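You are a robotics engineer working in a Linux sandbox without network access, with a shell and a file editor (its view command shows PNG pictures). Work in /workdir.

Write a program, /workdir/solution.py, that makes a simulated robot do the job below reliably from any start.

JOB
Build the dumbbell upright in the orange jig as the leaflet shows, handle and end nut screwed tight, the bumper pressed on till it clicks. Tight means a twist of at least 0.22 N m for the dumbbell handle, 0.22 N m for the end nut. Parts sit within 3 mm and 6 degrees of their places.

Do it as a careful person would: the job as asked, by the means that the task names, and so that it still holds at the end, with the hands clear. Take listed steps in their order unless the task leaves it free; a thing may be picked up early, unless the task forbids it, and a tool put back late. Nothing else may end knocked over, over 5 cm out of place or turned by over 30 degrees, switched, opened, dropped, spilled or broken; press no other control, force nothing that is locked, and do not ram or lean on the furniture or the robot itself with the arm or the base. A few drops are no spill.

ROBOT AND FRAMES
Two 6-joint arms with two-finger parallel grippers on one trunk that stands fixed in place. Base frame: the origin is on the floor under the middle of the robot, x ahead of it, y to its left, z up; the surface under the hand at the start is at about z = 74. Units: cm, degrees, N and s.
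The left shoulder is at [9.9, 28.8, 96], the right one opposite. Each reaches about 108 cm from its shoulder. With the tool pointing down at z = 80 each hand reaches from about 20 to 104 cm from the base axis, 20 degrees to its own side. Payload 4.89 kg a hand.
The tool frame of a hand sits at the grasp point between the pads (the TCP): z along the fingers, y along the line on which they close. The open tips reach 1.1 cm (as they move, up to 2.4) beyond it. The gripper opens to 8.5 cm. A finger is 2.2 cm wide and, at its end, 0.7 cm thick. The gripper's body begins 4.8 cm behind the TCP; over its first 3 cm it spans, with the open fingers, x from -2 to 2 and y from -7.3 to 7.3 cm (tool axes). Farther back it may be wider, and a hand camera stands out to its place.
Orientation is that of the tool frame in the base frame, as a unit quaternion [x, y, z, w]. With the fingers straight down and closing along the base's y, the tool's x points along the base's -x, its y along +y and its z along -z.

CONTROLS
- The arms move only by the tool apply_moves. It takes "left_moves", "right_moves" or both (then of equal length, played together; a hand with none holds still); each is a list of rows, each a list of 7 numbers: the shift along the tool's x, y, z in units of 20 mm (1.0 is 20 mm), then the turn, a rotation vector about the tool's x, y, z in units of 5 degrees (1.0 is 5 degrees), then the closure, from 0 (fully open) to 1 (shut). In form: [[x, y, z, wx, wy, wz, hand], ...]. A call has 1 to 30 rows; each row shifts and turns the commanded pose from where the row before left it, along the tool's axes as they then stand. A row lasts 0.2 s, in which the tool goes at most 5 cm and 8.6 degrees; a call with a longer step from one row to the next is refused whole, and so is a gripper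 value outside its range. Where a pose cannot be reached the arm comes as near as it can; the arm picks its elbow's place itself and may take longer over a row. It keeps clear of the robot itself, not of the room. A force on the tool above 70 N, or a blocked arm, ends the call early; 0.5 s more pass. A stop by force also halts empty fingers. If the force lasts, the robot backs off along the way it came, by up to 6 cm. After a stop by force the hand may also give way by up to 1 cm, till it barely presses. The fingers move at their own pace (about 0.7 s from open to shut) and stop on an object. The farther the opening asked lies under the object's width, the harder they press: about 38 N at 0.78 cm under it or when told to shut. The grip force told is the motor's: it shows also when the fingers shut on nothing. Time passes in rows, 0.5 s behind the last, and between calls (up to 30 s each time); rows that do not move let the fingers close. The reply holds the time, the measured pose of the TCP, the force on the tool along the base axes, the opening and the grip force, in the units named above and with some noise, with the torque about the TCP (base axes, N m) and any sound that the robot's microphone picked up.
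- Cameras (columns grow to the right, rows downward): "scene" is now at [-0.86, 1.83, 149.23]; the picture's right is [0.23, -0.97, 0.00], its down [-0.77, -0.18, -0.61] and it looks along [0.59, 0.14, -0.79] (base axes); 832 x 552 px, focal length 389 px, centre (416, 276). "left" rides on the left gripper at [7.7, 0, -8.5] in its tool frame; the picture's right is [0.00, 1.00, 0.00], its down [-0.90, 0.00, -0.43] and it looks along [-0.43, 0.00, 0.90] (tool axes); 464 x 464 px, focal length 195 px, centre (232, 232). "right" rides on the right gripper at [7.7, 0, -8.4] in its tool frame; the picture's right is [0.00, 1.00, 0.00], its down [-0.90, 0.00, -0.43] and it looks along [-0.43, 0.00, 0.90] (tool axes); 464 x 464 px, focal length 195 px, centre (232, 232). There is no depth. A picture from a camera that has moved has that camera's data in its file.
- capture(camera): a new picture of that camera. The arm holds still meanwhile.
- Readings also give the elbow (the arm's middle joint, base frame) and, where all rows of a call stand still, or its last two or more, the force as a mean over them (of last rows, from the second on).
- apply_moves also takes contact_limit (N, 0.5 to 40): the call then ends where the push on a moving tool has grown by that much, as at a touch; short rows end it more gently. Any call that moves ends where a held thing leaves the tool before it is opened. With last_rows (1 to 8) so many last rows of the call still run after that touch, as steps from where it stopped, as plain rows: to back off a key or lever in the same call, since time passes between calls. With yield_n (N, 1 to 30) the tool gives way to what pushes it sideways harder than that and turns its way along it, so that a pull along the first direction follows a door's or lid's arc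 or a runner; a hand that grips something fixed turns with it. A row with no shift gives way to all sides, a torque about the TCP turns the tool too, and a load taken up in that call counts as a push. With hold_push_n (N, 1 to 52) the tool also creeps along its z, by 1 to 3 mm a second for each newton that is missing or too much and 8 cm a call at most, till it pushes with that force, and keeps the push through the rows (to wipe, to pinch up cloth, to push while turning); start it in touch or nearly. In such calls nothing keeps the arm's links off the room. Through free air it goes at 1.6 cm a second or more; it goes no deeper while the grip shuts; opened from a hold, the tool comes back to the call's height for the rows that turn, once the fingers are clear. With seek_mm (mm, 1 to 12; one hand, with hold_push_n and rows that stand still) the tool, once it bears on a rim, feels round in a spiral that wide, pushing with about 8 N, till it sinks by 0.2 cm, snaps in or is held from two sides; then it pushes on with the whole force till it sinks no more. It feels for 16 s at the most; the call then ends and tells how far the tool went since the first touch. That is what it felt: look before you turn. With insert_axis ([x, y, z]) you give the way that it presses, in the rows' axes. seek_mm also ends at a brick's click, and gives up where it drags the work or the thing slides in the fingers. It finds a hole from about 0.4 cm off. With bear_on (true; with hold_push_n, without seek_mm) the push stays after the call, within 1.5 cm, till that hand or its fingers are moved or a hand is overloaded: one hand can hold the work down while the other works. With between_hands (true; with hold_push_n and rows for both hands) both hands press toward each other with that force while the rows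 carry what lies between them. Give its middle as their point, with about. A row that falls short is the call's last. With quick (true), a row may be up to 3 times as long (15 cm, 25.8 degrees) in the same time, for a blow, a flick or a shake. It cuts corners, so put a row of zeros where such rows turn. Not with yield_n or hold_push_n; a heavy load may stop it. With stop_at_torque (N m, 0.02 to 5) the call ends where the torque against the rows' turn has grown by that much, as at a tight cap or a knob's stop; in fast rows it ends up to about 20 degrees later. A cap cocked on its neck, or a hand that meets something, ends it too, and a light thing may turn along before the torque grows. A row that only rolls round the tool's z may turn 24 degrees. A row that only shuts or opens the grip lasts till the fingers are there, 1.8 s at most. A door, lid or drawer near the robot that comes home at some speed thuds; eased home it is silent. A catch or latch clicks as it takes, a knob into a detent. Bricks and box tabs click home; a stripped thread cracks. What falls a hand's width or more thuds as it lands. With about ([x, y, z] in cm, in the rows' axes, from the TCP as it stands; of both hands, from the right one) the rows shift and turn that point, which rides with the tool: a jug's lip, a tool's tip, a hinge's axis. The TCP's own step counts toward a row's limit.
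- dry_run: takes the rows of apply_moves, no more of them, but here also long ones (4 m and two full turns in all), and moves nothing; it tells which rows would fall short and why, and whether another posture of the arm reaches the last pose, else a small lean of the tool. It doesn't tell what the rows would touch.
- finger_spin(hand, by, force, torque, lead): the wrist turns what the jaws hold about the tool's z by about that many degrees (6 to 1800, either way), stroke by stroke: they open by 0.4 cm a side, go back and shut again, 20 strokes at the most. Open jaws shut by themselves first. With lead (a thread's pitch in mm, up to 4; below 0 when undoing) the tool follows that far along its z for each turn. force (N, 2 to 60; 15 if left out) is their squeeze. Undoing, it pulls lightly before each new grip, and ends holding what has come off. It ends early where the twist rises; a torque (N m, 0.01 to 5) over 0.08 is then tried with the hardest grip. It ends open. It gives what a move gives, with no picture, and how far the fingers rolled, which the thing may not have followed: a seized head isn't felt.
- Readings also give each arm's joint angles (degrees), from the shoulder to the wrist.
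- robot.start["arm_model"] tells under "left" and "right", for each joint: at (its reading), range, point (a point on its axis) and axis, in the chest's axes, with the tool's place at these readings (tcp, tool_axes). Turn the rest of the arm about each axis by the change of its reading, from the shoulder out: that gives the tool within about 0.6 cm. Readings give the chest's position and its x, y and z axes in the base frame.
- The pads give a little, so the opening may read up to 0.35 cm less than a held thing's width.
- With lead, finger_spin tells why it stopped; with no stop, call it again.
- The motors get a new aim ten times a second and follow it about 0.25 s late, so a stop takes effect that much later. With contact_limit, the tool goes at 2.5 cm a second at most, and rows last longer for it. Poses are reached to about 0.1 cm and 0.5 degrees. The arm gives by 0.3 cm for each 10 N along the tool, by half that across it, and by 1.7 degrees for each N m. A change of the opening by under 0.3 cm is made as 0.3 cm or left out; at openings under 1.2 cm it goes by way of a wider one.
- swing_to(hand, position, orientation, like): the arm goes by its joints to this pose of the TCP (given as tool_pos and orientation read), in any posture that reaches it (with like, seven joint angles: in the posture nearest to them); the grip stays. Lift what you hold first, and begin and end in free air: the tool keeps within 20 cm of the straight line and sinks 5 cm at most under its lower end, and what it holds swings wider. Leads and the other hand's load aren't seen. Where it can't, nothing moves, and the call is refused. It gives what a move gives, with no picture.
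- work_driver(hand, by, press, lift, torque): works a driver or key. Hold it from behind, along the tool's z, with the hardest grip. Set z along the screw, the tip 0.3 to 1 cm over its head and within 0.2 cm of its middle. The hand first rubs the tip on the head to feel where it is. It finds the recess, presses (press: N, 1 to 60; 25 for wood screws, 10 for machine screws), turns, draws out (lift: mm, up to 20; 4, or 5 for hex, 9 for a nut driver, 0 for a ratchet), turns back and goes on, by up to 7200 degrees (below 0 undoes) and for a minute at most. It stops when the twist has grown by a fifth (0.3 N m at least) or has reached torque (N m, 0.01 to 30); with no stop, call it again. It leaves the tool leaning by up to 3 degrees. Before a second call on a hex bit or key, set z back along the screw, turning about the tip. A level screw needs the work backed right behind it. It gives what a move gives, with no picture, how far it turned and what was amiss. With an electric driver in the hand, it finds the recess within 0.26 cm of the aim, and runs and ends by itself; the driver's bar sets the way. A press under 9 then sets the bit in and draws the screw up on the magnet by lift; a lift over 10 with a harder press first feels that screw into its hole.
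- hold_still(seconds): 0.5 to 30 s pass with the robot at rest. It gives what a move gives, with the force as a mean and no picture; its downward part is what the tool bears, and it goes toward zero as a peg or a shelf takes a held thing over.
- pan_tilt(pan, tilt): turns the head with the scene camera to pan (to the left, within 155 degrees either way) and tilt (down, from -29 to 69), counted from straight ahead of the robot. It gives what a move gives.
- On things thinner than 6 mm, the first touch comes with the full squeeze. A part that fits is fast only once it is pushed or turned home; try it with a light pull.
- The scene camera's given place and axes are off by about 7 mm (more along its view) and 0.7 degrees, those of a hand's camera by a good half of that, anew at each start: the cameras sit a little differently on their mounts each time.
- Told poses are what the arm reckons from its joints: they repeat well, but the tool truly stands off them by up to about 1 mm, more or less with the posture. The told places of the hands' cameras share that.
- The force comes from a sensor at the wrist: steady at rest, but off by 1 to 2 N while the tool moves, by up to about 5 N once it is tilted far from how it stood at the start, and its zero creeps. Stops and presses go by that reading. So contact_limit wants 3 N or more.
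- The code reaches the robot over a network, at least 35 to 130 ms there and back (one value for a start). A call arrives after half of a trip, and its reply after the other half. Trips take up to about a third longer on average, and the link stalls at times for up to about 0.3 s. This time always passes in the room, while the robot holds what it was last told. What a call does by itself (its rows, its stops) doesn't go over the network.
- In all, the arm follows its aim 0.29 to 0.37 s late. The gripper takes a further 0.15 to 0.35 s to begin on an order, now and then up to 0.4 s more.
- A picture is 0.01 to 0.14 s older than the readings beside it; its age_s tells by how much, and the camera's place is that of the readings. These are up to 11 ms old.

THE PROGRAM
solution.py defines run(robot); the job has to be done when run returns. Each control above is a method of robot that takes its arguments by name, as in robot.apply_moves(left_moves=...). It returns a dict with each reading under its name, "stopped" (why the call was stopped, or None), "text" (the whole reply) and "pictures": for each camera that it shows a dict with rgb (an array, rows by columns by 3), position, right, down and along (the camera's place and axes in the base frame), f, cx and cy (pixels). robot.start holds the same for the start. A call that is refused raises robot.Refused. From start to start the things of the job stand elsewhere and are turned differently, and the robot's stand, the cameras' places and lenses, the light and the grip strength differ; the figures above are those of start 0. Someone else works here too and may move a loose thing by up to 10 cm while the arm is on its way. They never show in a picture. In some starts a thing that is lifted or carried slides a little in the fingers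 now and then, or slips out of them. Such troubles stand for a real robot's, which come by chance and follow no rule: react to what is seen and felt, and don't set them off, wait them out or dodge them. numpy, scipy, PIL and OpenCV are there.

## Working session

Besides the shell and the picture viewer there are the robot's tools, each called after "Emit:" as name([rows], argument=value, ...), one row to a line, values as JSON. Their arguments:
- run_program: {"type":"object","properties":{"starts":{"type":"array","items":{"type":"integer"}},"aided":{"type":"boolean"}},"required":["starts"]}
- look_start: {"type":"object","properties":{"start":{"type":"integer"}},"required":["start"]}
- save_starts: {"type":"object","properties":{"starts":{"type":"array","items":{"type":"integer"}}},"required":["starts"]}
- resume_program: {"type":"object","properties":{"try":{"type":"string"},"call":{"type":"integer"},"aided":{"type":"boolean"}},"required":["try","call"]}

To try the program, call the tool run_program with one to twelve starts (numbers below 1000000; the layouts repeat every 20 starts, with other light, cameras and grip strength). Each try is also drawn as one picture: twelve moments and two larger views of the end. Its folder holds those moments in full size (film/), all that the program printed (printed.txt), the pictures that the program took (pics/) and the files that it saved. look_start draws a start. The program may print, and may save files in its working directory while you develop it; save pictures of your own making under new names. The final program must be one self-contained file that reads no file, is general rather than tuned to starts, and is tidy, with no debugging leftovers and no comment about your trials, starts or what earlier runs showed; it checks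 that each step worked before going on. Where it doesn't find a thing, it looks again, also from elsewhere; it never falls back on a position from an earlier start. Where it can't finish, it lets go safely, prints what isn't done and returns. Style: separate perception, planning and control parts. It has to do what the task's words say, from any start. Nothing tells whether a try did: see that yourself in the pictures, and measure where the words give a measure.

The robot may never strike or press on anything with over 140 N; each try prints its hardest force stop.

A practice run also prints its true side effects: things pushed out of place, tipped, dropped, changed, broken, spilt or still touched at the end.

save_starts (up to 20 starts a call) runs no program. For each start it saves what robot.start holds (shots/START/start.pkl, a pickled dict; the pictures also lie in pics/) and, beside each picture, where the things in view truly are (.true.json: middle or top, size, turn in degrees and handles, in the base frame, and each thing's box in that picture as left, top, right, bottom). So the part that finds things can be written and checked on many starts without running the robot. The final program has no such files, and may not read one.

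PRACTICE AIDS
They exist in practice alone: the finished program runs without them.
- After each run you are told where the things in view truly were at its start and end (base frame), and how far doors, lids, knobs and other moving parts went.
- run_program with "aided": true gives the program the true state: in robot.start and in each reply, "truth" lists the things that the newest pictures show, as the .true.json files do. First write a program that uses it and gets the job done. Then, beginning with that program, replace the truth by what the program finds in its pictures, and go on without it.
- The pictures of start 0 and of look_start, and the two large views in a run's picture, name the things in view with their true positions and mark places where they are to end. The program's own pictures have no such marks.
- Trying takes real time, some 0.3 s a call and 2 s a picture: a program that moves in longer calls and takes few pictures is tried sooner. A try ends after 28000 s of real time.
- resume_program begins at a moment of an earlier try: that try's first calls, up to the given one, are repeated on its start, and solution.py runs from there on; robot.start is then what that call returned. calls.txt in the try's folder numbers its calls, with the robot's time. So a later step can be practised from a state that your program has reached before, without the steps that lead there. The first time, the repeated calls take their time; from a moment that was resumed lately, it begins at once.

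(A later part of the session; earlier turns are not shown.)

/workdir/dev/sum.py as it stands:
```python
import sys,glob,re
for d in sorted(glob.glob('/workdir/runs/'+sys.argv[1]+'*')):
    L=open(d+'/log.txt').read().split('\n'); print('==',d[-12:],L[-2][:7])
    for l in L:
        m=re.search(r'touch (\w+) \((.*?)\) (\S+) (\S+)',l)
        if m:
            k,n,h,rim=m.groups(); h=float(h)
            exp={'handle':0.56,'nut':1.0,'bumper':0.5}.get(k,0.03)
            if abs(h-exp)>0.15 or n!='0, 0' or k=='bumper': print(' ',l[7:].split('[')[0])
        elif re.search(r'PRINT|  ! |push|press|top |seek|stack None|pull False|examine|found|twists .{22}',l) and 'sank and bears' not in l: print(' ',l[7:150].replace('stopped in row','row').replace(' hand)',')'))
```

Emit:
run_program(starts=[50,51,52,53,54,55,56,57,58,59,63,65])

```text
start 50: the program ran to its end; ended at 737 s after 353 calls; force stops 0; side effects: none; picture: runs/024_start50/film.png
truly, at the start (base frame, cm): studded head middle [42.1, 14.2, 77.8], turned -132.0 degrees; green weight disc middle [45.6, -26.1, 74.5], turned -82.0 degrees; yellow weight disc middle [67.8, 44.8, 74.5], turned 40.0 degrees; blue weight disc middle [68.1, -15.8, 74.6], turned 107.0 degrees; red weight disc middle [42.9, 36.0, 74.7], turned 168.0 degrees; red weight disc middle [58.2, 43.2, 74.7], turned 65.0 degrees; blue weight disc middle [58.6, 1.1, 74.6], turned -147.0 degrees; yellow weight disc middle [73.4, 20.0, 74.5], turned -93.0 degrees; green weight disc middle [43.6, -6.8, 74.5], turned 159.0 degrees; dumbbell handle middle [86.3, -2.5, 75.9], turned -59.0 degrees; end nut middle [48.9, 0.8, 75.2], turned 85.0 degrees; end bumper middle [52.1, 9.1, 74.6], turned 144.0 degrees; leaflet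 middle [91.3, 34.5, 87.3], turned -91.0 degrees
truly, at the end (base frame, cm): green weight disc middle [62.8, 13.8, 76.9], turned -50.0 degrees; yellow weight disc middle [62.8, 13.8, 95.8], turned 8.0 degrees; blue weight disc middle [62.9, 13.8, 79.1], turned 123.0 degrees; red weight disc middle [62.9, 13.7, 80.4], turned 139.0 degrees; red weight disc middle [62.8, 13.8, 93.4], turned 35.0 degrees; blue weight disc middle [62.8, 13.8, 94.7], turned -122.0 degrees; yellow weight disc middle [62.9, 13.8, 77.9], turned -105.0 degrees; green weight disc middle [62.8, 13.8, 96.9], turned 99.0 degrees; dumbbell handle middle [62.8, 13.8, 89.8], turned -95.0 degrees; end nut middle [62.8, 13.8, 98.6], turned 131.0 degrees; end bumper middle [62.8, 13.8, 99.8], turned 82.0 degrees
the dumbbell is built

start 51: the program ran to its end; ended at 753 s after 374 calls; force stops 0; side effects: none; picture: runs/024_start51/film.png
truly, at the start (base frame, cm): studded head middle [55.8, 27.7, 77.8], turned 77.0 degrees; green weight disc middle [70.7, 0.5, 74.5], turned -175.0 degrees; yellow weight disc middle [33.5, 13.9, 74.5], turned 83.0 degrees; blue weight disc middle [45.8, -3.2, 74.6], turned -47.0 degrees; red weight disc middle [67.7, 11.8, 74.7], turned 127.0 degrees; red weight disc middle [62.4, 40.5, 74.7], turned 106.0 degrees; blue weight disc middle [41.8, -18.9, 74.6], turned -153.0 degrees; yellow weight disc middle [49.0, 40.6, 74.5], turned 86.0 degrees; green weight disc middle [60.2, -13.5, 74.5], turned -105.0 degrees; dumbbell handle middle [68.2, -27.8, 75.9], turned 81.0 degrees; end nut middle [76.8, -7.1, 75.2], turned 9.0 degrees; end bumper middle [45.9, 16.0, 74.6], turned 178.0 degrees; leaflet middle [85.1, 30.8, 87.3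], turned -87.0 degrees; balm tin middle [53.8, -67.0, 75.1], turned -82.0 degrees
truly, at the end (base frame, cm): green weight disc middle [57.8, 8.8, 96.9], turned -165.0 degrees; yellow weight disc middle [57.8, 8.8, 95.8], turned 89.0 degrees; blue weight disc middle [57.8, 8.8, 94.7], turned -46.0 degrees; red weight disc middle [57.8, 8.8, 80.4], turned 123.0 degrees; red weight disc middle [57.8, 8.8, 93.4], turned 76.0 degrees; blue weight disc middle [57.8, 8.8, 79.1], turned -137.0 degrees; yellow weight disc middle [57.8, 8.8, 77.9], turned 44.0 degrees; green weight disc middle [57.8, 8.9, 76.9], turned -84.0 degrees; dumbbell handle middle [57.8, 8.8, 89.8], turned -96.0 degrees; end nut middle [57.8, 8.8, 98.6], turned 77.0 degrees; end bumper middle [57.8, 8.8, 99.8], turned 175.0 degrees
the dumbbell is built

start 52: the program ran to its end; ended at 727 s after 354 calls; force stops 0; side effects: none; picture: runs/024_start52/film.png
truly, at the start (base frame, cm): studded head middle [52.4, 25.7, 77.8], turned -105.0 degrees; green weight disc middle [56.4, -2.1, 74.5], turned -140.0 degrees; yellow weight disc middle [55.6, 36.4, 74.5], turned 76.0 degrees; blue weight disc middle [46.4, -6.4, 74.6], turned -6.0 degrees; red weight disc middle [39.1, 43.5, 74.7], turned 117.0 degrees; red weight disc middle [68.0, 49.4, 74.7], turned 155.0 degrees; blue weight disc middle [66.5, 4.2, 74.6], turned 80.0 degrees; yellow weight disc middle [65.0, 31.3, 74.5], turned 124.0 degrees; green weight disc middle [43.3, 23.6, 74.5], turned -118.0 degrees; dumbbell handle middle [60.4, -23.0, 75.9], turned -100.0 degrees; end nut middle [73.1, -6.0, 75.2], turned 142.0 degrees; end bumper middle [34.5, 22.6, 74.6], turned 145.0 degrees; leaflet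 middle [87.2, 38.8, 87.3], turned -89.0 degrees
truly, at the end (base frame, cm): green weight disc middle [57.8, 18.8, 76.9], turned -130.0 degrees; yellow weight disc middle [57.8, 18.8, 77.9], turned 53.0 degrees; blue weight disc middle [57.8, 18.8, 79.1], turned 18.0 degrees; red weight disc middle [57.8, 18.8, 93.4], turned 80.0 degrees; red weight disc middle [57.8, 18.9, 80.4], turned 122.0 degrees; blue weight disc middle [57.7, 18.8, 94.7], turned 32.0 degrees; yellow weight disc middle [57.8, 18.8, 95.8], turned 110.0 degrees; green weight disc middle [57.8, 18.8, 96.9], turned -122.0 degrees; dumbbell handle middle [57.8, 18.8, 89.8], turned -128.0 degrees; end nut middle [57.8, 18.8, 98.6], turned -162.0 degrees; end bumper middle [57.8, 18.8, 99.8], turned 142.0 degrees
the dumbbell is built

start 53: the program ran to its end; ended at 1293 s after 582 calls; force stops 0; side effects: none; picture: runs/024_start53/film.png
truly, at the start (base frame, cm): studded head middle [61.4, 2.3, 77.8], turned 61.0 degrees; green weight disc middle [63.8, -7.7, 74.5], turned -117.0 degrees; yellow weight disc middle [51.4, 8.8, 74.5], turned 43.0 degrees; blue weight disc middle [78.0, -12.0, 74.6], turned -138.0 degrees; red weight disc middle [73.7, 20.0, 74.7], turned -91.0 degrees; red weight disc middle [53.0, 32.3, 74.7], turned -137.0 degrees; blue weight disc middle [55.9, -9.3, 74.6], turned 77.0 degrees; yellow weight disc middle [64.1, 36.5, 74.5], turned -172.0 degrees; green weight disc middle [61.0, -25.3, 74.5], turned 71.0 degrees; dumbbell handle middle [81.1, 8.8, 75.9], turned -19.0 degrees; end nut middle [86.9, 1.6, 75.2], turned 9.0 degrees; end bumper middle [46.1, -1.1, 74.6], turned -46.0 degrees; leaflet middle [89.2, 36.2, 87.3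], turned -89.0 degrees
truly, at the end (base frame, cm): green weight disc middle [62.8, 13.8, 96.9], turned -173.0 degrees; yellow weight disc middle [62.9, 13.8, 95.8], turned 50.0 degrees; blue weight disc middle [62.9, 13.8, 79.1], turned -115.0 degrees; red weight disc middle [62.8, 13.8, 93.4], turned -110.0 degrees; red weight disc middle [62.9, 13.8, 80.4], turned -160.0 degrees; blue weight disc middle [62.9, 13.8, 94.7], turned 97.0 degrees; yellow weight disc middle [62.8, 13.8, 77.9], turned 162.0 degrees; green weight disc middle [62.8, 13.9, 76.9], turned 95.0 degrees; dumbbell handle middle [62.8, 13.8, 89.8], turned -107.0 degrees; end nut middle [62.8, 13.8, 98.6], turned 11.0 degrees; end bumper middle [62.8, 13.8, 99.8], turned -23.0 degrees
the dumbbell is built

start 54: the program ran to its end; ended at 774 s after 378 calls; force stops 0; side effects: none; picture: runs/024_start54/film.png
truly, at the start (base frame, cm): studded head middle [52.0, -5.7, 77.8], turned -16.0 degrees; green weight disc middle [65.5, -5.6, 74.5], turned -103.0 degrees; yellow weight disc middle [60.8, 26.0, 74.5], turned -158.0 degrees; blue weight disc middle [50.0, 3.0, 74.6], turned -82.0 degrees; red weight disc middle [63.3, 43.9, 74.7], turned -94.0 degrees; red weight disc middle [66.4, 15.3, 74.7], turned 1.0 degrees; blue weight disc middle [38.5, -16.5, 74.6], turned -89.0 degrees; yellow weight disc middle [39.8, 36.5, 74.5], turned -23.0 degrees; green weight disc middle [40.5, -6.7, 74.5], turned -20.0 degrees; dumbbell handle middle [79.8, -15.7, 75.9], turned -141.0 degrees; end nut middle [51.8, 20.9, 75.2], turned 91.0 degrees; end bumper middle [73.1, -2.6, 74.6], turned -29.0 degrees; leaflet middle [85.9, 23.0, 87.3], turned -91.0 degrees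; balm tin middle [53.8, -72.0, 75.1], turned -82.0 degrees
truly, at the end (base frame, cm): studded head middle [57.8, 3.8, 78.4], turned -34.0 degrees; green weight disc middle [57.8, 3.8, 96.9], turned -87.0 degrees; yellow weight disc middle [57.8, 3.7, 95.8], turned 177.0 degrees; blue weight disc middle [57.8, 3.8, 94.7], turned -78.0 degrees; red weight disc middle [57.8, 3.8, 80.4], turned -137.0 degrees; red weight disc middle [57.9, 3.8, 93.4], turned -15.0 degrees; blue weight disc middle [57.9, 3.8, 79.1], turned -68.0 degrees; yellow weight disc middle [57.9, 3.8, 77.9], turned -54.0 degrees; green weight disc middle [57.9, 3.8, 76.9], turned -5.0 degrees; dumbbell handle middle [57.8, 3.8, 89.8], turned -136.0 degrees; end nut middle [57.8, 3.8, 98.6], turned 115.0 degrees; end bumper middle [57.8, 3.8, 99.8], turned -19.0 degrees
the dumbbell is built

start 55: the program ran to its end; ended at 653 s after 321 calls; force stops 0; side effects: none; picture: runs/024_start55/film.png
truly, at the start (base frame, cm): studded head middle [67.2, 18.9, 77.8], turned 95.0 degrees; green weight disc middle [72.7, 6.3, 74.5], turned -126.0 degrees; yellow weight disc middle [65.9, 59.4, 74.5], turned 46.0 degrees; blue weight disc middle [62.7, 4.9, 74.6], turned -49.0 degrees; red weight disc middle [50.1, 36.8, 74.7], turned -26.0 degrees; red weight disc middle [62.0, 34.8, 74.7], turned 155.0 degrees; blue weight disc middle [64.6, -15.5, 74.6], turned 137.0 degrees; yellow weight disc middle [44.2, 60.5, 74.5], turned -128.0 degrees; green weight disc middle [75.3, -14.1, 74.5], turned 49.0 degrees; dumbbell handle middle [48.9, -3.7, 75.9], turned 33.0 degrees; end nut middle [51.9, 10.0, 75.2], turned -166.0 degrees; end bumper middle [48.6,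 22.0, 74.6], turned 27.0 degrees; leaflet middle [83.3, 36.3, 87.3], turned -89.0 degrees
truly, at the end (base frame, cm): green weight disc middle [57.8, 18.7, 96.9], turned -173.0 degrees; yellow weight disc middle [57.9, 18.8, 95.8], turned 6.0 degrees; blue weight disc middle [57.8, 18.8, 94.7], turned -100.0 degrees; red weight disc middle [57.8, 18.9, 80.4], turned -51.0 degrees; red weight disc middle [57.8, 18.8, 93.4], turned 136.0 degrees; blue weight disc middle [57.9, 18.9, 79.1], turned 157.0 degrees; yellow weight disc middle [57.8, 18.9, 77.9], turned 175.0 degrees; green weight disc middle [57.8, 18.9, 76.9], turned 74.0 degrees; dumbbell handle middle [57.8, 18.8, 89.8], turned -73.0 degrees; end nut middle [57.8, 18.8, 98.6], turned -93.0 degrees; end bumper middle [57.8, 18.8, 99.8], turned 25.0 degrees
the dumbbell is built

start 56: the program ran to its end; ended at 716 s after 360 calls; force stops 0; side effects: none; picture: runs/024_start56/film.png
truly, at the start (base frame, cm): studded head middle [75.2, 18.7, 77.8], turned -167.0 degrees; green weight disc middle [79.8, -3.5, 74.5], turned 163.0 degrees; yellow weight disc middle [65.2, 46.5, 74.5], turned 20.0 degrees; blue weight disc middle [52.4, -14.9, 74.6], turned -24.0 degrees; red weight disc middle [58.1, 27.7, 74.7], turned 152.0 degrees; red weight disc middle [69.3, 36.5, 74.7], turned 174.0 degrees; blue weight disc middle [49.6, 6.2, 74.6], turned -179.0 degrees; yellow weight disc middle [44.3, 50.5, 74.5], turned 124.0 degrees; green weight disc middle [53.6, -4.2, 74.5], turned -36.0 degrees; dumbbell handle middle [73.0, 7.0, 75.9], turned -11.0 degrees; end nut middle [77.4, -19.6, 75.2], turned -24.0 degrees; end bumper middle [68.6, 28.4, 74.6], turned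 -119.0 degrees; leaflet middle [89.7, 33.2, 87.3], turned -89.0 degrees
truly, at the end (base frame, cm): green weight disc middle [62.8, 13.8, 76.9], turned 168.0 degrees; yellow weight disc middle [62.8, 13.8, 95.8], turned -16.0 degrees; blue weight disc middle [62.9, 13.8, 79.1], turned 3.0 degrees; red weight disc middle [62.8, 13.8, 93.4], turned 135.0 degrees; red weight disc middle [62.9, 13.8, 80.4], turned 150.0 degrees; blue weight disc middle [62.8, 13.8, 94.7], turned -171.0 degrees; yellow weight disc middle [62.9, 13.8, 77.9], turned 74.0 degrees; green weight disc middle [62.8, 13.9, 96.9], turned -91.0 degrees; dumbbell handle middle [62.8, 13.8, 89.8], turned -146.0 degrees; end nut middle [62.8, 13.8, 98.6], turned 70.0 degrees; end bumper middle [62.8, 13.8, 99.8], turned -132.0 degrees
the dumbbell is built

start 57: the program ran to its end; ended at 674 s after 341 calls; force stops 0; side effects: none; picture: runs/024_start57/film.png
truly, at the start (base frame, cm): studded head middle [63.2, 27.1, 77.8], turned 27.0 degrees; green weight disc middle [65.2, -23.6, 74.5], turned -9.0 degrees; yellow weight disc middle [55.2, 0.5, 74.5], turned -84.0 degrees; blue weight disc middle [85.6, -8.4, 74.6], turned 26.0 degrees; red weight disc middle [63.6, -15.0, 74.7], turned 82.0 degrees; red weight disc middle [71.5, 20.4, 74.7], turned -109.0 degrees; blue weight disc middle [47.1, -11.6, 74.6], turned -143.0 degrees; yellow weight disc middle [54.7, 11.7, 74.5], turned -87.0 degrees; green weight disc middle [84.8, -30.7, 74.5], turned -100.0 degrees; dumbbell handle middle [72.1, -45.2, 75.9], turned -64.0 degrees; end nut middle [92.9, -18.7, 75.2], turned 0.0 degrees; end bumper middle [74.5, 6.8, 74.6], turned 139.0 degrees
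truly, at the end (base frame, cm): green weight disc middle [67.9, -1.2, 96.9], turned 8.0 degrees; yellow weight disc middle [67.9, -1.2, 95.8], turned -91.0 degrees; blue weight disc middle [67.8, -1.2, 94.7], turned 34.0 degrees; red weight disc middle [67.8, -1.1, 93.4], turned 91.0 degrees; red weight disc middle [67.8, -1.3, 80.4], turned -130.0 degrees; blue weight disc middle [67.8, -1.2, 79.1], turned -146.0 degrees; yellow weight disc middle [67.8, -1.2, 77.9], turned -97.0 degrees; green weight disc middle [67.8, -1.2, 76.9], turned -80.0 degrees; dumbbell handle middle [67.8, -1.2, 89.8], turned -169.0 degrees; end nut middle [67.8, -1.2, 98.6], turned 60.0 degrees; end bumper middle [67.8, -1.2, 99.8], turned 141.0 degrees
the dumbbell is built

start 58: the program ran to its end; ended at 740 s after 360 calls; force stops 0; side effects: none; picture: runs/024_start58/film.png
truly, at the start (base frame, cm): studded head middle [57.7, 6.1, 77.8], turned 116.0 degrees; green weight disc middle [54.9, -6.0, 74.5], turned -124.0 degrees; yellow weight disc middle [55.1, 18.4, 74.5], turned -25.0 degrees; blue weight disc middle [80.4, -19.1, 74.6], turned 113.0 degrees; red weight disc middle [77.8, 2.8, 74.7], turned 138.0 degrees; red weight disc middle [75.3, 23.2, 74.7], turned -158.0 degrees; blue weight disc middle [74.5, -10.7, 74.6], turned 97.0 degrees; yellow weight disc middle [63.8, 32.3, 74.5], turned -128.0 degrees; green weight disc middle [63.4, -20.1, 74.5], turned -148.0 degrees; dumbbell handle middle [66.7, -30.0, 75.9], turned 108.0 degrees; end nut middle [77.0, -34.1, 75.2], turned 106.0 degrees; end bumper middle [46.9, -33.7, 74.6], turned 128.0 degrees; leaflet middle [96.7, 11.7, 87.3], turned -88.0 degrees
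truly, at the end (base frame, cm): yellow weight disc middle [67.8, -1.2, 95.8], turned -40.0 degrees; blue weight disc middle [67.8, -1.2, 79.1], turned 125.0 degrees; red weight disc middle [67.8, -1.2, 80.4], turned 128.0 degrees; red weight disc middle [67.8, -1.2, 93.4], turned -180.0 degrees; blue weight disc middle [67.8, -1.2, 94.7], turned 114.0 degrees; yellow weight disc middle [67.8, -1.2, 77.9], turned -160.0 degrees; green weight disc middle [67.8, -1.2, 96.9], turned -135.0 degrees; dumbbell handle middle [67.8, -1.2, 89.8], turned -103.0 degrees; end nut middle [67.8, -1.2, 98.6], turned 178.0 degrees; end bumper middle [67.8, -1.2, 99.8], turned 156.0 degrees
the dumbbell is built

start 59: the program ran to its end; ended at 679 s after 318 calls; force stops 0; side effects: none; picture: runs/024_start59/film.png
truly, at the start (base frame, cm): studded head middle [57.7, -11.8, 77.8], turned 163.0 degrees; green weight disc middle [83.5, -2.1, 74.5], turned 129.0 degrees; yellow weight disc middle [69.9, 36.2, 74.5], turned -145.0 degrees; blue weight disc middle [43.7, 6.0, 74.6], turned -13.0 degrees; red weight disc middle [53.0, 41.0, 74.7], turned -119.0 degrees; red weight disc middle [62.8, 45.5, 74.7], turned -108.0 degrees; blue weight disc middle [65.3, -2.0, 74.6], turned -108.0 degrees; yellow weight disc middle [40.5, 32.7, 74.5], turned -76.0 degrees; green weight disc middle [57.7, -30.3, 74.5], turned -95.0 degrees; dumbbell handle middle [66.7, 21.7, 75.9], turned 117.0 degrees; end nut middle [48.2, 27.1, 75.2], turned 97.0 degrees; end bumper middle [41.4, 19.0, 74.6], turned -169.0 degrees; leaflet middle [86.6, 33.1, 87.3], turned -90.0 degrees
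truly, at the end (base frame, cm): green weight disc middle [57.8, 8.9, 96.9], turned 143.0 degrees; yellow weight disc middle [57.8, 8.9, 77.9], turned -175.0 degrees; blue weight disc middle [57.8, 8.9, 79.1], turned -21.0 degrees; red weight disc middle [57.8, 8.8, 93.4], turned -155.0 degrees; red weight disc middle [57.8, 8.9, 80.4], turned -147.0 degrees; blue weight disc middle [57.9, 8.8, 94.7], turned -98.0 degrees; yellow weight disc middle [57.8, 8.9, 95.8], turned -104.0 degrees; green weight disc middle [57.8, 8.9, 76.9], turned -62.0 degrees; dumbbell handle middle [57.8, 8.8, 89.8], turned -138.0 degrees; end nut middle [57.8, 8.8, 98.6], turned 137.0 degrees; end bumper middle [57.8, 8.8, 99.8], turned -174.0 degrees
the dumbbell is built

start 63: the program ran to its end; ended at 717 s after 359 calls; force stops 0; side effects: none; picture: runs/024_start63/film.png
truly, at the start (base frame, cm): studded head middle [55.6, 31.9, 77.8], turned -45.0 degrees; green weight disc middle [68.3, -6.7, 74.5], turned -87.0 degrees; yellow weight disc middle [61.4, 14.5, 74.5], turned 63.0 degrees; blue weight disc middle [87.9, -9.3, 74.6], turned 156.0 degrees; red weight disc middle [76.5, -4.2, 74.7], turned 108.0 degrees; red weight disc middle [72.2, 33.7, 74.7], turned 103.0 degrees; blue weight disc middle [55.2, -6.1, 74.6], turned -156.0 degrees; yellow weight disc middle [78.2, 20.6, 74.5], turned -59.0 degrees; green weight disc middle [79.0, -16.1, 74.5], turned 47.0 degrees; dumbbell handle middle [65.3, -21.2, 75.9], turned 145.0 degrees; end nut middle [80.1, -31.3, 75.2], turned -2.0 degrees; end bumper middle [56.5, 7.3, 74.6], turned 9.0 degrees; leaflet middle [96.5, 20.8, 87.3], turned -87.0 degrees
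truly, at the end (base frame, cm): green weight disc middle [67.7, 3.8, 96.9], turned -92.0 degrees; yellow weight disc middle [67.8, 3.8, 95.8], turned 54.0 degrees; blue weight disc middle [67.8, 3.8, 79.1], turned 159.0 degrees; red weight disc middle [67.8, 3.8, 93.4], turned 24.0 degrees; red weight disc middle [67.8, 3.7, 80.4], turned 77.0 degrees; blue weight disc middle [67.8, 3.8, 94.7], turned -175.0 degrees; yellow weight disc middle [67.8, 3.8, 77.9], turned -74.0 degrees; green weight disc middle [67.8, 3.9, 76.9], turned 63.0 degrees; dumbbell handle middle [67.8, 3.8, 89.8], turned -96.0 degrees; end nut middle [67.8, 3.8, 98.6], turned 63.0 degrees; end bumper middle [67.8, 3.8, 99.8], turned -19.0 degrees
the dumbbell is built

start 65: the program ran to its end; ended at 795 s after 413 calls; force stops 0; side effects: none; picture: runs/024_start65/film.png
truly, at the start (base frame, cm): studded head middle [50.4, 49.6, 77.8], turned 96.0 degrees; green weight disc middle [36.5, 10.9, 74.5], turned -1.0 degrees; yellow weight disc middle [46.0, 28.4, 74.5], turned -113.0 degrees; blue weight disc middle [35.2, -20.1, 74.6], turned -31.0 degrees; red weight disc middle [68.5, 50.3, 74.7], turned 45.0 degrees; red weight disc middle [65.9, 24.1, 74.7], turned 83.0 degrees; blue weight disc middle [50.0, 16.2, 74.6], turned -88.0 degrees; yellow weight disc middle [56.3, 37.9, 74.5], turned -92.0 degrees; green weight disc middle [54.0, -11.5, 74.5], turned -77.0 degrees; dumbbell handle middle [71.5, -4.7, 75.9], turned -32.0 degrees; end nut middle [69.1, 15.8, 75.2], turned -36.0 degrees; end bumper middle [73.2, 8.2, 74.6], turned -81.0 degrees; leaflet middle [85.3, 35.2, 87.3], turned -93.0 degrees
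truly, at the end (base frame, cm): green weight disc middle [57.9, 13.8, 96.9], turned 10.0 degrees; yellow weight disc middle [57.9, 13.8, 95.8], turned -130.0 degrees; blue weight disc middle [57.8, 13.8, 94.7], turned 5.0 degrees; red weight disc middle [57.7, 13.8, 80.4], turned 6.0 degrees; red weight disc middle [57.7, 13.8, 93.4], turned 70.0 degrees; blue weight disc middle [57.8, 13.8, 79.1], turned -93.0 degrees; yellow weight disc middle [57.8, 13.9, 77.9], turned -121.0 degrees; green weight disc middle [57.8, 13.9, 76.9], turned -58.0 degrees; dumbbell handle middle [57.8, 13.8, 89.8], turned -61.0 degrees; end nut middle [57.8, 13.8, 98.6], turned 12.0 degrees; end bumper middle [57.8, 13.8, 99.8], turned -71.0 degrees
the dumbbell is built
```

```bash
cd /workdir && python dev/sum.py 024 | cut -c1-170
```

```text
== /024_start50  737.1 
  c77   ! left row 3 (left): the held thing left the tool [] [73.33 20.   81.05] 3.87
  c77 PRINT step 3: the yellow part slipped out of the fingers
  c81 examine yellow [72.53 18.45]
  c89 found ('yellow', array([72.64, 18.57]), 154, 0, 0.0, np.float64(31.8))
  c89 examine bumper [50.59  8.27]
  c99 found ('bumper', array([52.03,  9.06]), 178, 0, 0.0, np.float64(16.1))
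  c344 touch bumper (0, 0) 0.16 0.70 
  c345   ! right  ['heard: snap'] [ 62.75  13.79 101.62] 3.28
  c353 PRINT the dumbbell is built
== /024_start51  752.9 
  c49 PRINT step 1: the fingers did not close on the head part
  c62 touch head (0, 0) 1.11 1.30 
  c64 seek [-0.07 -0.05  1.38] [ 0.5 -0.2 -2.7]
  c67 touch head (0.15, 0) 1.17 1.30 
  c69 seek [-0.03  0.08  0.06] [-0.1 -0.4 -2.5]
  c224   ! right row 4 (right): the held thing left the tool [] [41.12  6.5  81.03] 1.76
  c224 PRINT step 9: the yellow part slipped out of the fingers
  c228 examine yellow [35.12 10.78]
  c236 found ('yellow', array([36.25, 11.24]), 169, 0, 0.0, np.float64(32.3))
  c236 examine bumper [44.42 15.43]
  c245 found ('bumper', array([45.77, 15.97]), 86, 0, 0.0, np.float64(15.8))
  c365 touch bumper (0, 0) 0.19 0.70 
  c366   ! left  ['heard: snap'] [ 57.7    8.83 101.68] 3.28
  c374 PRINT the dumbbell is built
== /024_start52  726.8 
  c337 touch bumper (0, 0) 0.21 0.70 
  c344 top 0.14
  c346 press 20.00 0.11 [-0.5 -0.9  2. ] 
  c347   ! left  ['heard: snap'] [ 57.85  18.72 102.74] 0.00
  c349 press 35.00 0.00 [ 0.  -0.7 -0.2] heard: snap
  c354 PRINT the dumbbell is built
== /024_start53 1292.9 
  c44 PRINT step 1: the head part is not as it was seen
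  c55 touch head (0, 0) 1.15 1.30 
  c57 seek [-0.07 -0.15  0.23] [ 0.   0.8 -2.5]
  c103 touch blue (0, 0) 3.69 3.78 
  c106 touch blue (0.15, 0) 0.09 3.78 
  c133   ! left row 6 (left): the held thing left the tool [] [75.77 -4.92 81.14] 0.08
  c133 PRINT step 6: the nut part slipped out of the fingers
  c137 examine blue [ 54.56 -10.01]
  c145 found ('blue', array([55.87, -9.23]), 151, 0, 0.0, np.float64(39.2))
  c145 examine nut [79.85 -3.81]
  c154 found ('nut', array([80.05, -2.97]), -99, 0, 0.0, np.float64(22.8))
  c154 examine bumper [44.33 -1.85]
  c163 found ('bumper', array([46.07, -1.08]), -83, 0, 0.0, np.float64(18.2))
  c284 PRINT step 6: the handle does not get tight
  c298 examine blue [ 54.56 -10.01]
  c307 found ('blue', array([55.86, -9.23]), -139, 0, 0.0, np.float64(39.4))
  c307 examine bumper [44.35 -1.71]
  c316 found ('bumper', array([46.08, -1.1 ]), 150, 0, 0.0, np.float64(18.2))
  c328   ! left row 4 (left): the held thing left the tool [] [62.75 29.48 90.93] 2.17
  c328 PRINT step 7: the red part slipped out of the fingers
  c331 examine blue [ 54.56 -10.01]
  c339 found ('blue', array([55.85, -9.24]), -173, 0, 0.0, np.float64(39.0))
  c339 examine red [62.25 29.69]
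  c349 found ('red', array([62.94, 29.6 ]), -52, 0, 0.0, np.float64(38.5))
  c349 examine bumper [44.29 -1.82]
  c359 found ('bumper', array([46.07, -1.09]), -84, 0, 0.0, np.float64(18.1))
  c376 touch red (0, 0) 0.20 5.80 
  c420   ! right row 3 (right): the held thing left the tool [] [62.77  1.4  81.07] 0.00
  c420 PRINT step 10: the green part slipped out of the fingers
  c424 examine green [63.58 -5.37]
  c433 found ('green', array([64.62, -4.62]), -35, 0, 0.0, np.float64(31.5))
  c433 examine bumper [44.32 -1.73]
  c442 found ('bumper', array([46.09, -1.1 ]), -175, 0, 0.0, np.float64(18.3))
  c455 touch green (0, 0) 0.25 2.08 
  c466   ! right row 3 (right): the held thing left the tool [] [80.   -3.01 81.14] 2.96
  c466 PRINT step 11: the nut part slipped out of the fingers
  c470 examine nut [79.91 -3.84]
  c478 found ('nut', array([80.01, -2.99]), 82, 0, 0.0, np.float64(23.3))
  c478 examine bumper [44.34 -1.81]
  c487 found ('bumper', array([46.09, -1.09]), -67, 0, 0.0, np.float64(18.3))
  c574 touch bumper (0, 0) 0.31 0.70 
  c575   ! left  ['heard: snap'] [ 62.86  13.83 101.76] 3.25
  c582 PRINT the dumbbell is built
== /024_start54  774.1 
  c87 PRINT step 4: the fingers met something above the blue part
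  c117 touch red (0, 0) 2.34 2.55 
  c121 touch red (0.15, 0) 0.05 2.55 
  c209   ! left row 7 (left): the held thing left the tool ['heard: thud'] [ 49.46  10.05 102.3 ] 3.40
  c209 PRINT step 8: the blue part slipped out of the fingers
  c212 examine blue [49.45  9.89]
  c222 found ('blue', array([49.8 ,  9.92]), -27, 0, 0.0, np.float64(36.7))
  c359 touch bumper (0, 0) 0.18 0.70 
  c367 top 0.17
  c370 press 20.00 0.13 [ 0.2 -0.6  0.3] 
  c371   ! right  ['heard: snap'] [ 57.87   3.9  102.76] 0.00
  c373 press 35.00 0.02 [-0.1 -0.3  0.8] heard: snap
  c378 PRINT the dumbbell is built
== /024_start55  652.9 
  c313 touch bumper (0, 0) 0.42 0.70 
  c314   ! left  ['heard: snap'] [ 57.87  18.84 101.68] 3.23
  c321 PRINT the dumbbell is built
== /024_start56  716.3 
  c93 PRINT step 4: the fingers did not close on the blue part
  c341 touch bumper (0, 0) 0.19 0.70 
  c349 top 0.17
  c352 press 20.00 0.14 [0.5 0.2 0.8] 
  c353   ! left  ['heard: snap'] [ 62.78  13.74 102.77] 0.00
  c355 press 35.00 0.03 [0.5 0.3 1. ] heard: snap
  c360 PRINT the dumbbell is built
== /024_start57  673.9 
  c332 touch bumper (0, 0) 0.92 0.70 
  c333   ! left  ['heard: snap'] [ 67.82  -1.22 102.07] 3.24
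  c341 PRINT the dumbbell is built
== /024_start58  740.3 
  c45 PRINT step 1: the head part is not as it was seen
  c56 touch head (0, 0) 1.17 1.30 
  c58 seek [-0.14 -0.01  0.23] [ 0.2  0.4 -2.9]
  c64 PRINT step 2: there is no room to grip the green part
  c71 PRINT step 2: there is no room to grip the green part
  c78 PRINT step 2: there is no room to grip the green part
  c106 touch yellow (0, 0) 4.70 4.90 
  c110 touch yellow (0.15, 0) 0.08 4.90 
  c197 twists [0.18 0.31 0.32 0.35 0.42 0.48]
  c354   ! left row 7 (left): the force on the tool changed by as much as was asked ['heard: snap'] [ 67.74  -1.18 101.65] 3.29
  c354 touch bumper (0, 0) 0.05 0.70 
  c360 PRINT the dumbbell is built
== /024_start59  679.4 
  c312   ! left row 7 (left): the force on the tool changed by as much as was asked ['heard: snap'] [ 57.74   8.86 101.68] 3.29
  c312 touch bumper (0, 0) 0.05 0.70 
  c318 PRINT the dumbbell is built
== /024_start63  716.7 
  c172 examine red [79.09  0.76]
  c181 found ('red', array([80.5 ,  2.85]), -30, 0, 0.0, np.float64(38.9))
  c339 touch bumper (0, 0) 0.17 0.70 
  c347 top 0.16
  c351 press 20.00 0.13 [-1.  -0.8  0.7] 
  c352   ! right  ['heard: snap'] [ 67.81   3.85 102.73] 0.00
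  c354 press 35.00 -0.02 [-2.2 -0.9  2.9] heard: snap
  c359 PRINT the dumbbell is built
== /024_start65  795.4 
  c82 touch yellow (0, 0) 0.50 4.90 
  c113 touch red (0, 0) 2.38 2.55 
  c116 touch red (0.15, 0) -0.01 2.55 
  c164   ! left row 11 (left): the held thing left the tool [] [59.51 10.79 97.34] 0.00
  c164 PRINT step 6: the handle part slipped out of the fingers
  c167 examine handle [57.82 13.78]
  c175 found
  c175 examine handle [60.67  7.22]
  c184 found ('handle', array([61.9 ,  7.04]), 129, 0, 0.0, np.float64(32.6))
  c271   ! left row 3 (left): the held thing left the tool [] [46.06 28.33 81.04] 4.00
  c271 PRINT step 9: the yellow part slipped out of the fingers
  c275 examine yellow [46.18 28.03]
  c283 found ('yellow', array([46.06, 28.28]), 141, 0, 0.0, np.float64(36.5))
  c394 touch bumper (0, 0) 0.19 0.70 
  c402 top 0.13
  c405 press 20.00 0.10 [0.  0.5 1. ] 
  c406   ! right  ['heard: snap'] [ 57.87  13.83 102.74] 0.00
  c408 press 35.00 -0.00 [0.1 0.  1.1] heard: snap
  c413 PRINT the dumbbell is built
```

```bash
cd /workdir && for s in 51 53 58; do echo == $s; sed -n '/cal \[/,/advance 1/p' runs/024_start$s/log.txt | cut -c1-250; done; sed -n '/advance 1/,/advance 2/p' runs/024_start58/log.txt | cut -c1-250 | head -50
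```

```text
== 51
  53.5 c42   cal [57.72  8.83] 90.19 [(array([-0.23, -0.08, -0.84, -0.07, -0.04, -0.2 ]), array([0.  , 0.  , 0.11])), (array([-0.41,  0.11,  0.63,  0.28,  0.37,  0.52]), array([-0.03,  0.05,  0.06]))]
  53.5 c42 advance 0
  53.5 c42 take head [55.03 27.56] left [55.03 27.56 79.05 -1.21  0.  ] 5.40 8.30
  62.0 c45   view 20
  69.4 c49 PRINT step 1: the fingers did not close on the head part
  72.0 c51 survey
  74.7 c53   view 21
  74.7 c53   parts gre[ 59.3 -14.1] gre[69.9  0.1] yel[32.2 13.4] yel[49.  40.5] blu[ 40.7 -19.6] blu[44.6 -3.7] red[67.2 11.5] red[62.4 40.4] han[ 67.9 -31.1]90 nut[76.7 -7.6] bum[45.9 16. ] hea[47.1 32.4]
  74.7 c53 advance 0
  74.7 c53 take head [47.07 32.38] left [47.07 32.38 79.05  5.34  0.  ] 5.40 3.10
  77.6 c55   view 22
  84.9 c59   took [48.07 32.56] 0.67 [48.08 32.54 79.05  5.46  0.  ] 2.88 1.17
  90.3 c62 touch head (0, 0) 1.11 1.30 [ 0.5 -0.6 -2.1] [0.06 0.05 0.02]
  96.7 c63   ! left stopped in row 5 (left hand): it sank and bears again, or is held from two sides [] [57.64  8.75 80.83] 1.17
  97.6 c64 seek [-0.07 -0.05  1.38] [ 0.5 -0.2 -2.7]
 101.1 c67 touch head (0.15, 0) 1.17 1.30 [ 1.  -0.9 -2.4] [0.05 0.1  0.02]
 106.5 c68   ! left stopped in row 5 (left hand): it sank and bears again, or is held from two sides [] [57.7   8.92 79.6 ] 1.17
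 107.4 c69 seek [-0.03  0.08  0.06] [-0.1 -0.4 -2.5]
 108.8 c70 advance 0
 108.8 c70 fasten 0
 110.3 c71 advance 1
== 53
  58.0 c42   cal [62.79 13.84] 90.17 [(array([ 0.34, -0.12,  0.14,  0.25,  0.28,  0.06]), array([0.  , 0.  , 0.03])), (array([ 0.14,  0.41,  0.51, -0.02, -0.02,  0.18]), array([ 0.  ,  0.05, -0.01]))]
  58.0 c42 advance 0
  58.0 c42 take head [60.46  1.79] right [60.46  1.79 79.05 27.75  0.  ] 5.40 3.62
  63.3 c44   view 20
  63.3 c44 PRINT step 1: the head part is not as it was seen
  64.7 c45 survey
  68.2 c47   view 21
  68.2 c47   parts gre[63.8 -7.6] gre[ 59.6 -26.3] yel[51.4  8.8] yel[63.8 37. ] blu[ 77.2 -12.9] red[52.1 32.5] red[73.3 19.8] han[79.6  8.4]90 nut[86.6  0.9] blu[ 54.6 -10. ] hea[50.9  0.1] bum[44.4 -1.8]
  68.2 c47 advance 0
  68.2 c47 take head [50.95  0.07] right [50.95  0.07 79.05 30.54  0.  ] 5.40 3.60
  72.1 c49   view 22
  79.7 c53   took [52.11  0.6 ] 0.60 [52.17  0.57 79.12 30.41  0.  ] 3.06 1.16
  83.7 c55 touch head (0, 0) 1.15 1.30 [ 0.4  0.8 -2.1] [-0.08  0.1  -0.03]
  90.1 c56   ! right stopped in row 5 (right hand): it sank and bears again, or is held from two sides [] [62.74 13.72 79.73] 1.16
  91.0 c57 seek [-0.07 -0.15  0.23] [ 0.   0.8 -2.5]
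  92.6 c58 advance 0
  92.6 c58 fasten 0
  94.1 c59 advance 1
== 58
  55.5 c42   cal [67.79 -1.23] 89.89 [(array([-0.31, -0.05,  0.11,  0.04, -0.07, -0.05]), array([ 0.  ,  0.  , -0.09])), (array([ 0.1 , -0.28,  0.33,  0.03,  0.56,  0.46]), array([-0.03, -0.01,  0.07]))]
  55.5 c42 advance 0
  55.5 c42 take head [56.38  6.09] left [ 56.38   6.09  79.05 -22.97   0.  ] 5.40 7.30
  64.3 c45   view 20
  64.3 c45 PRINT step 1: the head part is not as it was seen
  65.6 c46 survey
  68.8 c48   view 21
  68.8 c48   parts gre[ 62.2 -20.6] yel[62.7 33.2] blu[ 73.6 -11. ] blu[ 79.6 -19.6] red[77.1  2.9] red[74.3 23.8] han[ 67.1 -33.4]90 nut[ 76.7 -35. ] bum[ 44.9 -34.3] gre[53.4 -6.3] yel[53.5 18.6] hea[49.1  7.5]
  68.8 c48 advance 0
  68.8 c48 take head [49.08  7.52] left [ 49.08   7.52  79.05 -24.62   0.  ] 5.40 6.32
  72.2 c50   view 22
  79.8 c54   took [50.68  7.55] 0.67 [ 50.7    7.55  79.08 -23.9    0.  ] 6.07 1.15
  83.9 c56 touch head (0, 0) 1.17 1.30 [-0.4 -0.4 -2.8] [ 0.03 -0.03  0.  ]
  91.4 c57   ! left stopped in row 5 (left hand): it sank and bears again, or is held from two sides [] [67.67 -1.26 79.71] 1.15
  92.4 c58 seek [-0.14 -0.01  0.23] [ 0.2  0.4 -2.9]
  93.9 c59 advance 0
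  93.9 c59 fasten 0
  95.5 c60 advance 1
  95.5 c60 advance 1
  97.1 c62   view 23
  97.1 c62 stack [-0.04  0.  ]
  97.1 c62 take green [ 62.22 -20.64] left [ 62.22 -20.64  76.3  -68.93   0.  ] 6.40 2.63
  99.0 c64   view 24
  99.0 c64 PRINT step 2: there is no room to grip the green part
 100.5 c65 survey
 104.7 c67   view 25
 104.7 c67   parts gre[ 63.4 -20.2] yel[62.7 33.2] blu[ 74.5 -10.8] blu[ 80.4 -19.2] red[77.1  2.9] red[74.3 23.8] nut[ 76.7 -35. ] bum[ 44.9 -34.3] gre[53.4 -6.3] yel[53.5 18.6] han[ 67.1 -33.4]90
 104.7 c67 advance 1
 109.3 c69   view 26
 109.3 c69 stack [-0.09  0.02]
 109.3 c69 take green [ 63.4  -20.19] left [ 63.4  -20.19  76.3  -78.18   0.  ] 6.40 2.41
 111.2 c71   view 27
 111.2 c71 PRINT step 2: there is no room to grip the green part
 112.8 c72 survey
 116.9 c74   view 28
 116.9 c74   parts gre[ 63.4 -20.2] yel[62.7 33.2] blu[ 74.5 -10.8] blu[ 80.4 -19.2] red[77.1  2.9] red[74.3 23.8] nut[ 76.7 -35. ] bum[ 44.9 -34.3] gre[53.4 -6.3] yel[53.5 18.6] han[ 67.1 -33.4]90
 116.9 c74 advance 1
 121.5 c76   view 29
 121.5 c76 stack [-0.08  0.  ]
 121.5 c76 take green [ 63.39 -20.16] left [ 63.39 -20.16  76.3  -78.17   0.  ] 6.40 2.42
 123.5 c78   view 30
 123.5 c78 PRINT step 2: there is no room to grip the green part
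 125.0 c79 survey
 129.2 c81   view 31
 129.2 c81   parts gre[ 63.4 -20.2] yel[62.7 33.2] blu[ 74.5 -10.8] blu[ 80.4 -19.2] red[77.1  2.9] red[74.3 23.8] nut[ 76.7 -35. ] bum[ 44.9 -34.3] gre[53.4 -6.3] yel[53.5 18.6] han[ 67.6 -32. ]90
 129.2 c81 advance 1
 133.7 c83   view 32
 133.7 c83 stack [0.01 0.02]
 133.7 c83 take green [53.37 -6.34] left [ 53.37  -6.34  76.3  -34.16   0.  ] 6.40 6.10
 135.8 c85   view 33
 143.8 c89   took [54.82 -6.08] 1.00 [ 54.88  -6.    76.33 -33.29   0.  ] 4.80 4.69
 152.4 c93 touch green (0, 0) 0.10 5.90 [ 0.4 -0.3  1.1] [0.   0.03 0.04]
 153.8 c94 advance 1
 153.8 c94 fasten 1
 155.3 c95 advance 2
 513.4 c270 advance 10
 518.6 c272   view 52
 518.6 c272 stack [-0.03 -0.  ]
 518.6 c272 take nut [ 76.98 -34.13] right [ 76.98 -34.13  76.41  79.14   0.  ] 5.70 6.21
 523.4 c275   view 53
 530.9 c279   took [ 76.96 -34.18] 0.90 [ 77.08 -34.17  76.35  76.11   0.  ] 6.21 3.99
 542.4 c286 touch nut (0, 0) 1.02 1.08 [ 0.8  1.3 -1.6] [-0.16 -0.01  0.02]
 555.1 c288 stroke 290.30 False 0.91 100.65 [1.  1.3 0.4] 3.99
 557.1 c289 pull True 0.00 [ 0.6  1.  -4. ]
 560.0 c291 advance 10
 560.0 c291 fasten 10
 581.6 c297 stroke 299.64 False 0.76 100.62 [0.6 0.  4.5] 3.99
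 602.1 c303 stroke 300.07 False 0.62 100.42 [ 0.  -0.5  4.9] 3.99
```

```bash
cd /workdir && awk '{c=substr($2,2)+0} c>=163 && c<=300' runs/024_start53/log.txt | grep -v 'view\|as much as was' | cut -c1-200
```

```text
 304.0 c163 found ('bumper', array([46.07, -1.08]), -83, 0, 0.0, np.float64(18.2))
 304.0 c163 advance 5
 304.0 c163 set_right handle [79.55  8.39]
 304.0 c163 take handle [79.55  8.39] left [79.55  8.39 77.13  1.5   0.  ] 5.40 1.30
 324.1 c170   took [79.11  8.83] 0.78 [79.14  8.83 77.09  2.27  0.  ] 1.28 2.79
 324.1 c170 set_down left
 337.7 c176   put [55.78 32.51]
 337.7 c176 advance 5
 337.7 c176 set_right handle [55.78 32.51]
 337.7 c176 take handle [55.78 32.51] left [56.14 33.26 76.79 64.54 45.  ] 5.40 4.68
 349.3 c182   took [56.01 32.28] 0.78 [56.36 32.94 76.74 64.82 45.  ] 4.68 2.75
 349.3 c182 set_down left
 360.9 c188   put [55.78 32.51]
 360.9 c188 advance 5
 365.6 c190 stack [ 0.03 -0.03]
 365.6 c190 take handle [55.78 32.51] left [55.78 32.51 88.4  74.54  0.  ] 5.40 15.09
 376.7 c196   took [55.75 32.46] 0.72 [55.75 32.51 88.35 74.48  0.  ] 15.05 1.16
 386.4 c203 touch handle (0, 0) 0.59 1.18 [ 0.   0.1 -3.8] [ 0.03 -0.08  0.01]
 398.3 c205 stroke 290.10 False 0.39 95.84 [-0.6 -0.1 -0.7] 1.16
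 400.3 c206 pull True 0.01 [ 0.  -1.3 -6.1]
 404.2 c208 advance 5
 404.2 c208 fasten 5
 421.4 c213 stroke 300.52 False 0.24 94.13 [-1.1  0.3  3.6] 3.88
 444.3 c221 stroke 299.98 False 0.10 94.21 [-1.7  0.2  3.8] 3.88
 463.2 c227 stroke 300.18 False 0.00 93.84 [-1.8  0.   5.6] 3.84
 486.6 c233 stroke 300.30 False 0.00 93.82 [-0.4  0.1  4.3] 3.88
 506.6 c239 stroke 300.05 False 0.00 93.84 [-0.8 -0.2  4.3] 3.88
 527.5 c245 stroke 299.97 False 0.00 93.86 [-0.7  0.1  3.8] 3.88
 548.7 c251 stroke 300.28 False 0.00 93.82 [-1.4 -0.4  4.6] 3.88
 571.7 c257 stroke 300.17 False 0.00 93.84 [0.5 1.2 2.4] 3.88
 592.6 c264 stroke 300.20 False 0.00 93.81 [-1.4  0.3  3.6] 3.88
 614.6 c270 stroke 300.17 False 0.00 93.82 [-0.3  2.   4. ] 3.88
 638.9 c277 stroke 300.29 False 0.00 93.84 [-1.2  1.2  5.3] 3.84
 658.5 c283 stroke 299.83 False 0.00 93.82 [-0.9  0.5  3.7] 3.88
 660.2 c284 PRINT step 6: the handle does not get tight
 663.1 c286 survey
 668.8 c288   parts gre[63.8 -7.7] yel[51.4  8.8] red[73.8 20.1] nut[80.1 -2.9] blu[ 54.6 -10. ]? bum[44.4 -1.7]?
 668.8 c288 advance 5
 668.8 c288 fasten 5
 684.3 c293 stroke 134.62 True 0.00 93.95 [-0.3  0.4 -1.3] 3.88
 687.7 c296 twists [0.28 0.37 0.45]
 690.8 c298 advance 6
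 690.8 c298 examine blue [ 54.56 -10.01]
```

```bash
cd /workdir && for s in 50 51 52 54 58; do echo == $s; sed -n '/touch handle/,/advance 6/p' runs/024_start$s/log.txt | grep 'stroke\|twists\|touch\|pull' | cut -c1-150; done; sed -n '205,300p' runs/024_start53/calls.txt | cut -c1-200 | awk 'NR<45 || NR>75'
```

```text
== 50
 299.2 c165 touch handle (0, 0) 0.56 1.18 [-0.3  0.5 -2.2] [-0.05 -0.02  0.  ]
 311.5 c167 stroke 289.61 False 0.39 95.80 [ 0.5  0.9 -0.4] 1.15
 313.5 c168 pull True 0.00 [ 0.   0.9 -6.3]
 341.5 c177 stroke 299.94 False 0.24 94.36 [-0.8  0.1  2.8] 3.87
 364.1 c183 stroke 300.10 False 0.10 94.26 [-1.5  1.9  3.1] 3.87
 382.6 c190 stroke 194.00 True 0.00 94.18 [-1.7  1.2 -0.1] 3.87
 386.3 c193 twists [0.15 0.39 0.46]
== 51
 259.3 c149 touch handle (0, 0) 0.58 1.18 [-0.3  0.4 -2.3] [-0.04 -0.01  0.02]
 269.1 c151 stroke 290.42 False 0.39 95.92 [-0.1  0.4 -0.1] 1.17
 271.0 c152 pull True 0.01 [-0.5  0.8 -6.7]
 295.4 c161 stroke 300.08 False 0.24 94.32 [ 0.1 -0.3  4.9] 3.87
 318.1 c169 stroke 299.89 False 0.10 94.22 [-0.9 -0.6  3.6] 3.85
 334.9 c174 stroke 191.78 True 0.00 93.90 [-0.3  0.5  0.3] 3.87
 338.3 c177 twists [0.11 0.41 0.44]
== 52
 281.7 c158 touch handle (0, 0) 0.58 1.18 [-0.4 -2.2 -3.1] [ 0.13 -0.07  0.  ]
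 292.0 c160 stroke 289.17 False 0.39 95.82 [-0.6 -1.6  1.8] 1.16
 294.1 c161 pull True 0.01 [-0.5 -0.9 -5.4]
 315.9 c169 stroke 299.99 False 0.24 94.24 [-0.2 -0.7  4.8] 3.87
 337.4 c177 stroke 299.79 False 0.10 94.19 [ 0.2 -1.4  2.1] 3.87
 355.6 c182 stroke 192.65 True 0.00 94.07 [ 0.1 -1.3  0.1] 3.87
 360.5 c186 twists [0.2  0.35 0.41 0.48]
== 54
 285.2 c152 touch handle (0, 0) 0.57 1.18 [-0.2 -0.6 -1.6] [ 0.06 -0.06  0.  ]
 295.6 c154 stroke 289.92 False 0.39 95.75 [-1.   0.6 -2.6] 1.16
 297.6 c155 pull True 0.00 [-0.6  0.4 -5.1]
 321.2 c164 stroke 300.21 False 0.24 94.29 [-1.5 -1.3  3.2] 3.88
 341.1 c171 stroke 300.33 False 0.10 94.23 [-2.8 -1.4  3.1] 3.84
 359.5 c178 stroke 194.37 True 0.00 94.08 [-2.8 -0.4  0.2] 3.88
 362.3 c180 twists [0.21 0.44]
== 58
 297.3 c169 touch handle (0, 0) 0.52 1.18 [ 0.6 -0.2 -1.4] [-0.01  0.07  0.02]
 308.8 c171 stroke 289.49 False 0.39 95.78 [ 0.7  0.9 -0.1] 1.15
 310.9 c172 pull True 0.02 [ 0.4  1.2 -5.4]
 334.8 c180 stroke 299.92 False 0.24 94.17 [ 0.1 -0.4  4.7] 3.85
 353.5 c186 stroke 300.35 False 0.10 94.13 [-0.1 -0.3  4.9] 3.88
 372.0 c191 stroke 208.56 True 0.00 93.95 [-0.9 -0.4  0.1] 3.88
 379.1 c197 twists [0.18 0.31 0.32 0.35 0.42 0.48]
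205 398.3 s apply_moves
206 400.3 s apply_moves
207 401.3 s apply_moves
208 404.2 s apply_moves
209 408.1 s apply_moves
210 409.3 s apply_moves
211 411.4 s apply_moves
212 418.1 s apply_moves
213 421.4 s apply_moves
214 423.2 s apply_moves
215 427.1 s apply_moves
216 428.3 s apply_moves
217 429.4 s apply_moves
218 430.5 s apply_moves
219 431.9 s apply_moves
220 441.0 s apply_moves
221 444.3 s apply_moves
222 446.1 s apply_moves
223 449.9 s apply_moves
224 451.0 s apply_moves
225 453.1 s apply_moves
226 459.8 s apply_moves
227 463.2 s apply_moves
228 464.9 s apply_moves
229 468.9 s apply_moves
230 470.0 s apply_moves
231 472.1 s apply_moves
232 482.8 s apply_moves
233 486.6 s apply_moves
234 488.3 s apply_moves
235 492.2 s apply_moves
236 493.4 s apply_moves
237 494.9 s apply_moves
238 503.2 s apply_moves
239 506.6 s apply_moves
240 508.4 s apply_moves
241 512.4 s apply_moves
242 513.5 s apply_moves
243 515.4 s apply_moves
244 524.2 s apply_moves
245 527.5 s apply_moves
246 529.4 s apply_moves
247 533.2 s apply_moves
248 534.3 s apply_moves
280 645.9 s apply_moves
281 648.0 s apply_moves
282 655.1 s apply_moves
283 658.5 s apply_moves
284 660.2 s apply_moves
285 661.6 s apply_moves
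286 663.1 s apply_moves
287 668.8 s apply_moves
288 669.0 s capture
289 674.1 s apply_moves
290 675.8 s apply_moves
291 677.0 s apply_moves
292 678.3 s apply_moves
293 684.3 s apply_moves
294 685.6 s apply_moves
295 686.8 s apply_moves
296 687.7 s apply_moves
297 689.1 s apply_moves
298 690.8 s apply_moves
299 693.6 s apply_moves
300 697.7 s apply_moves
```

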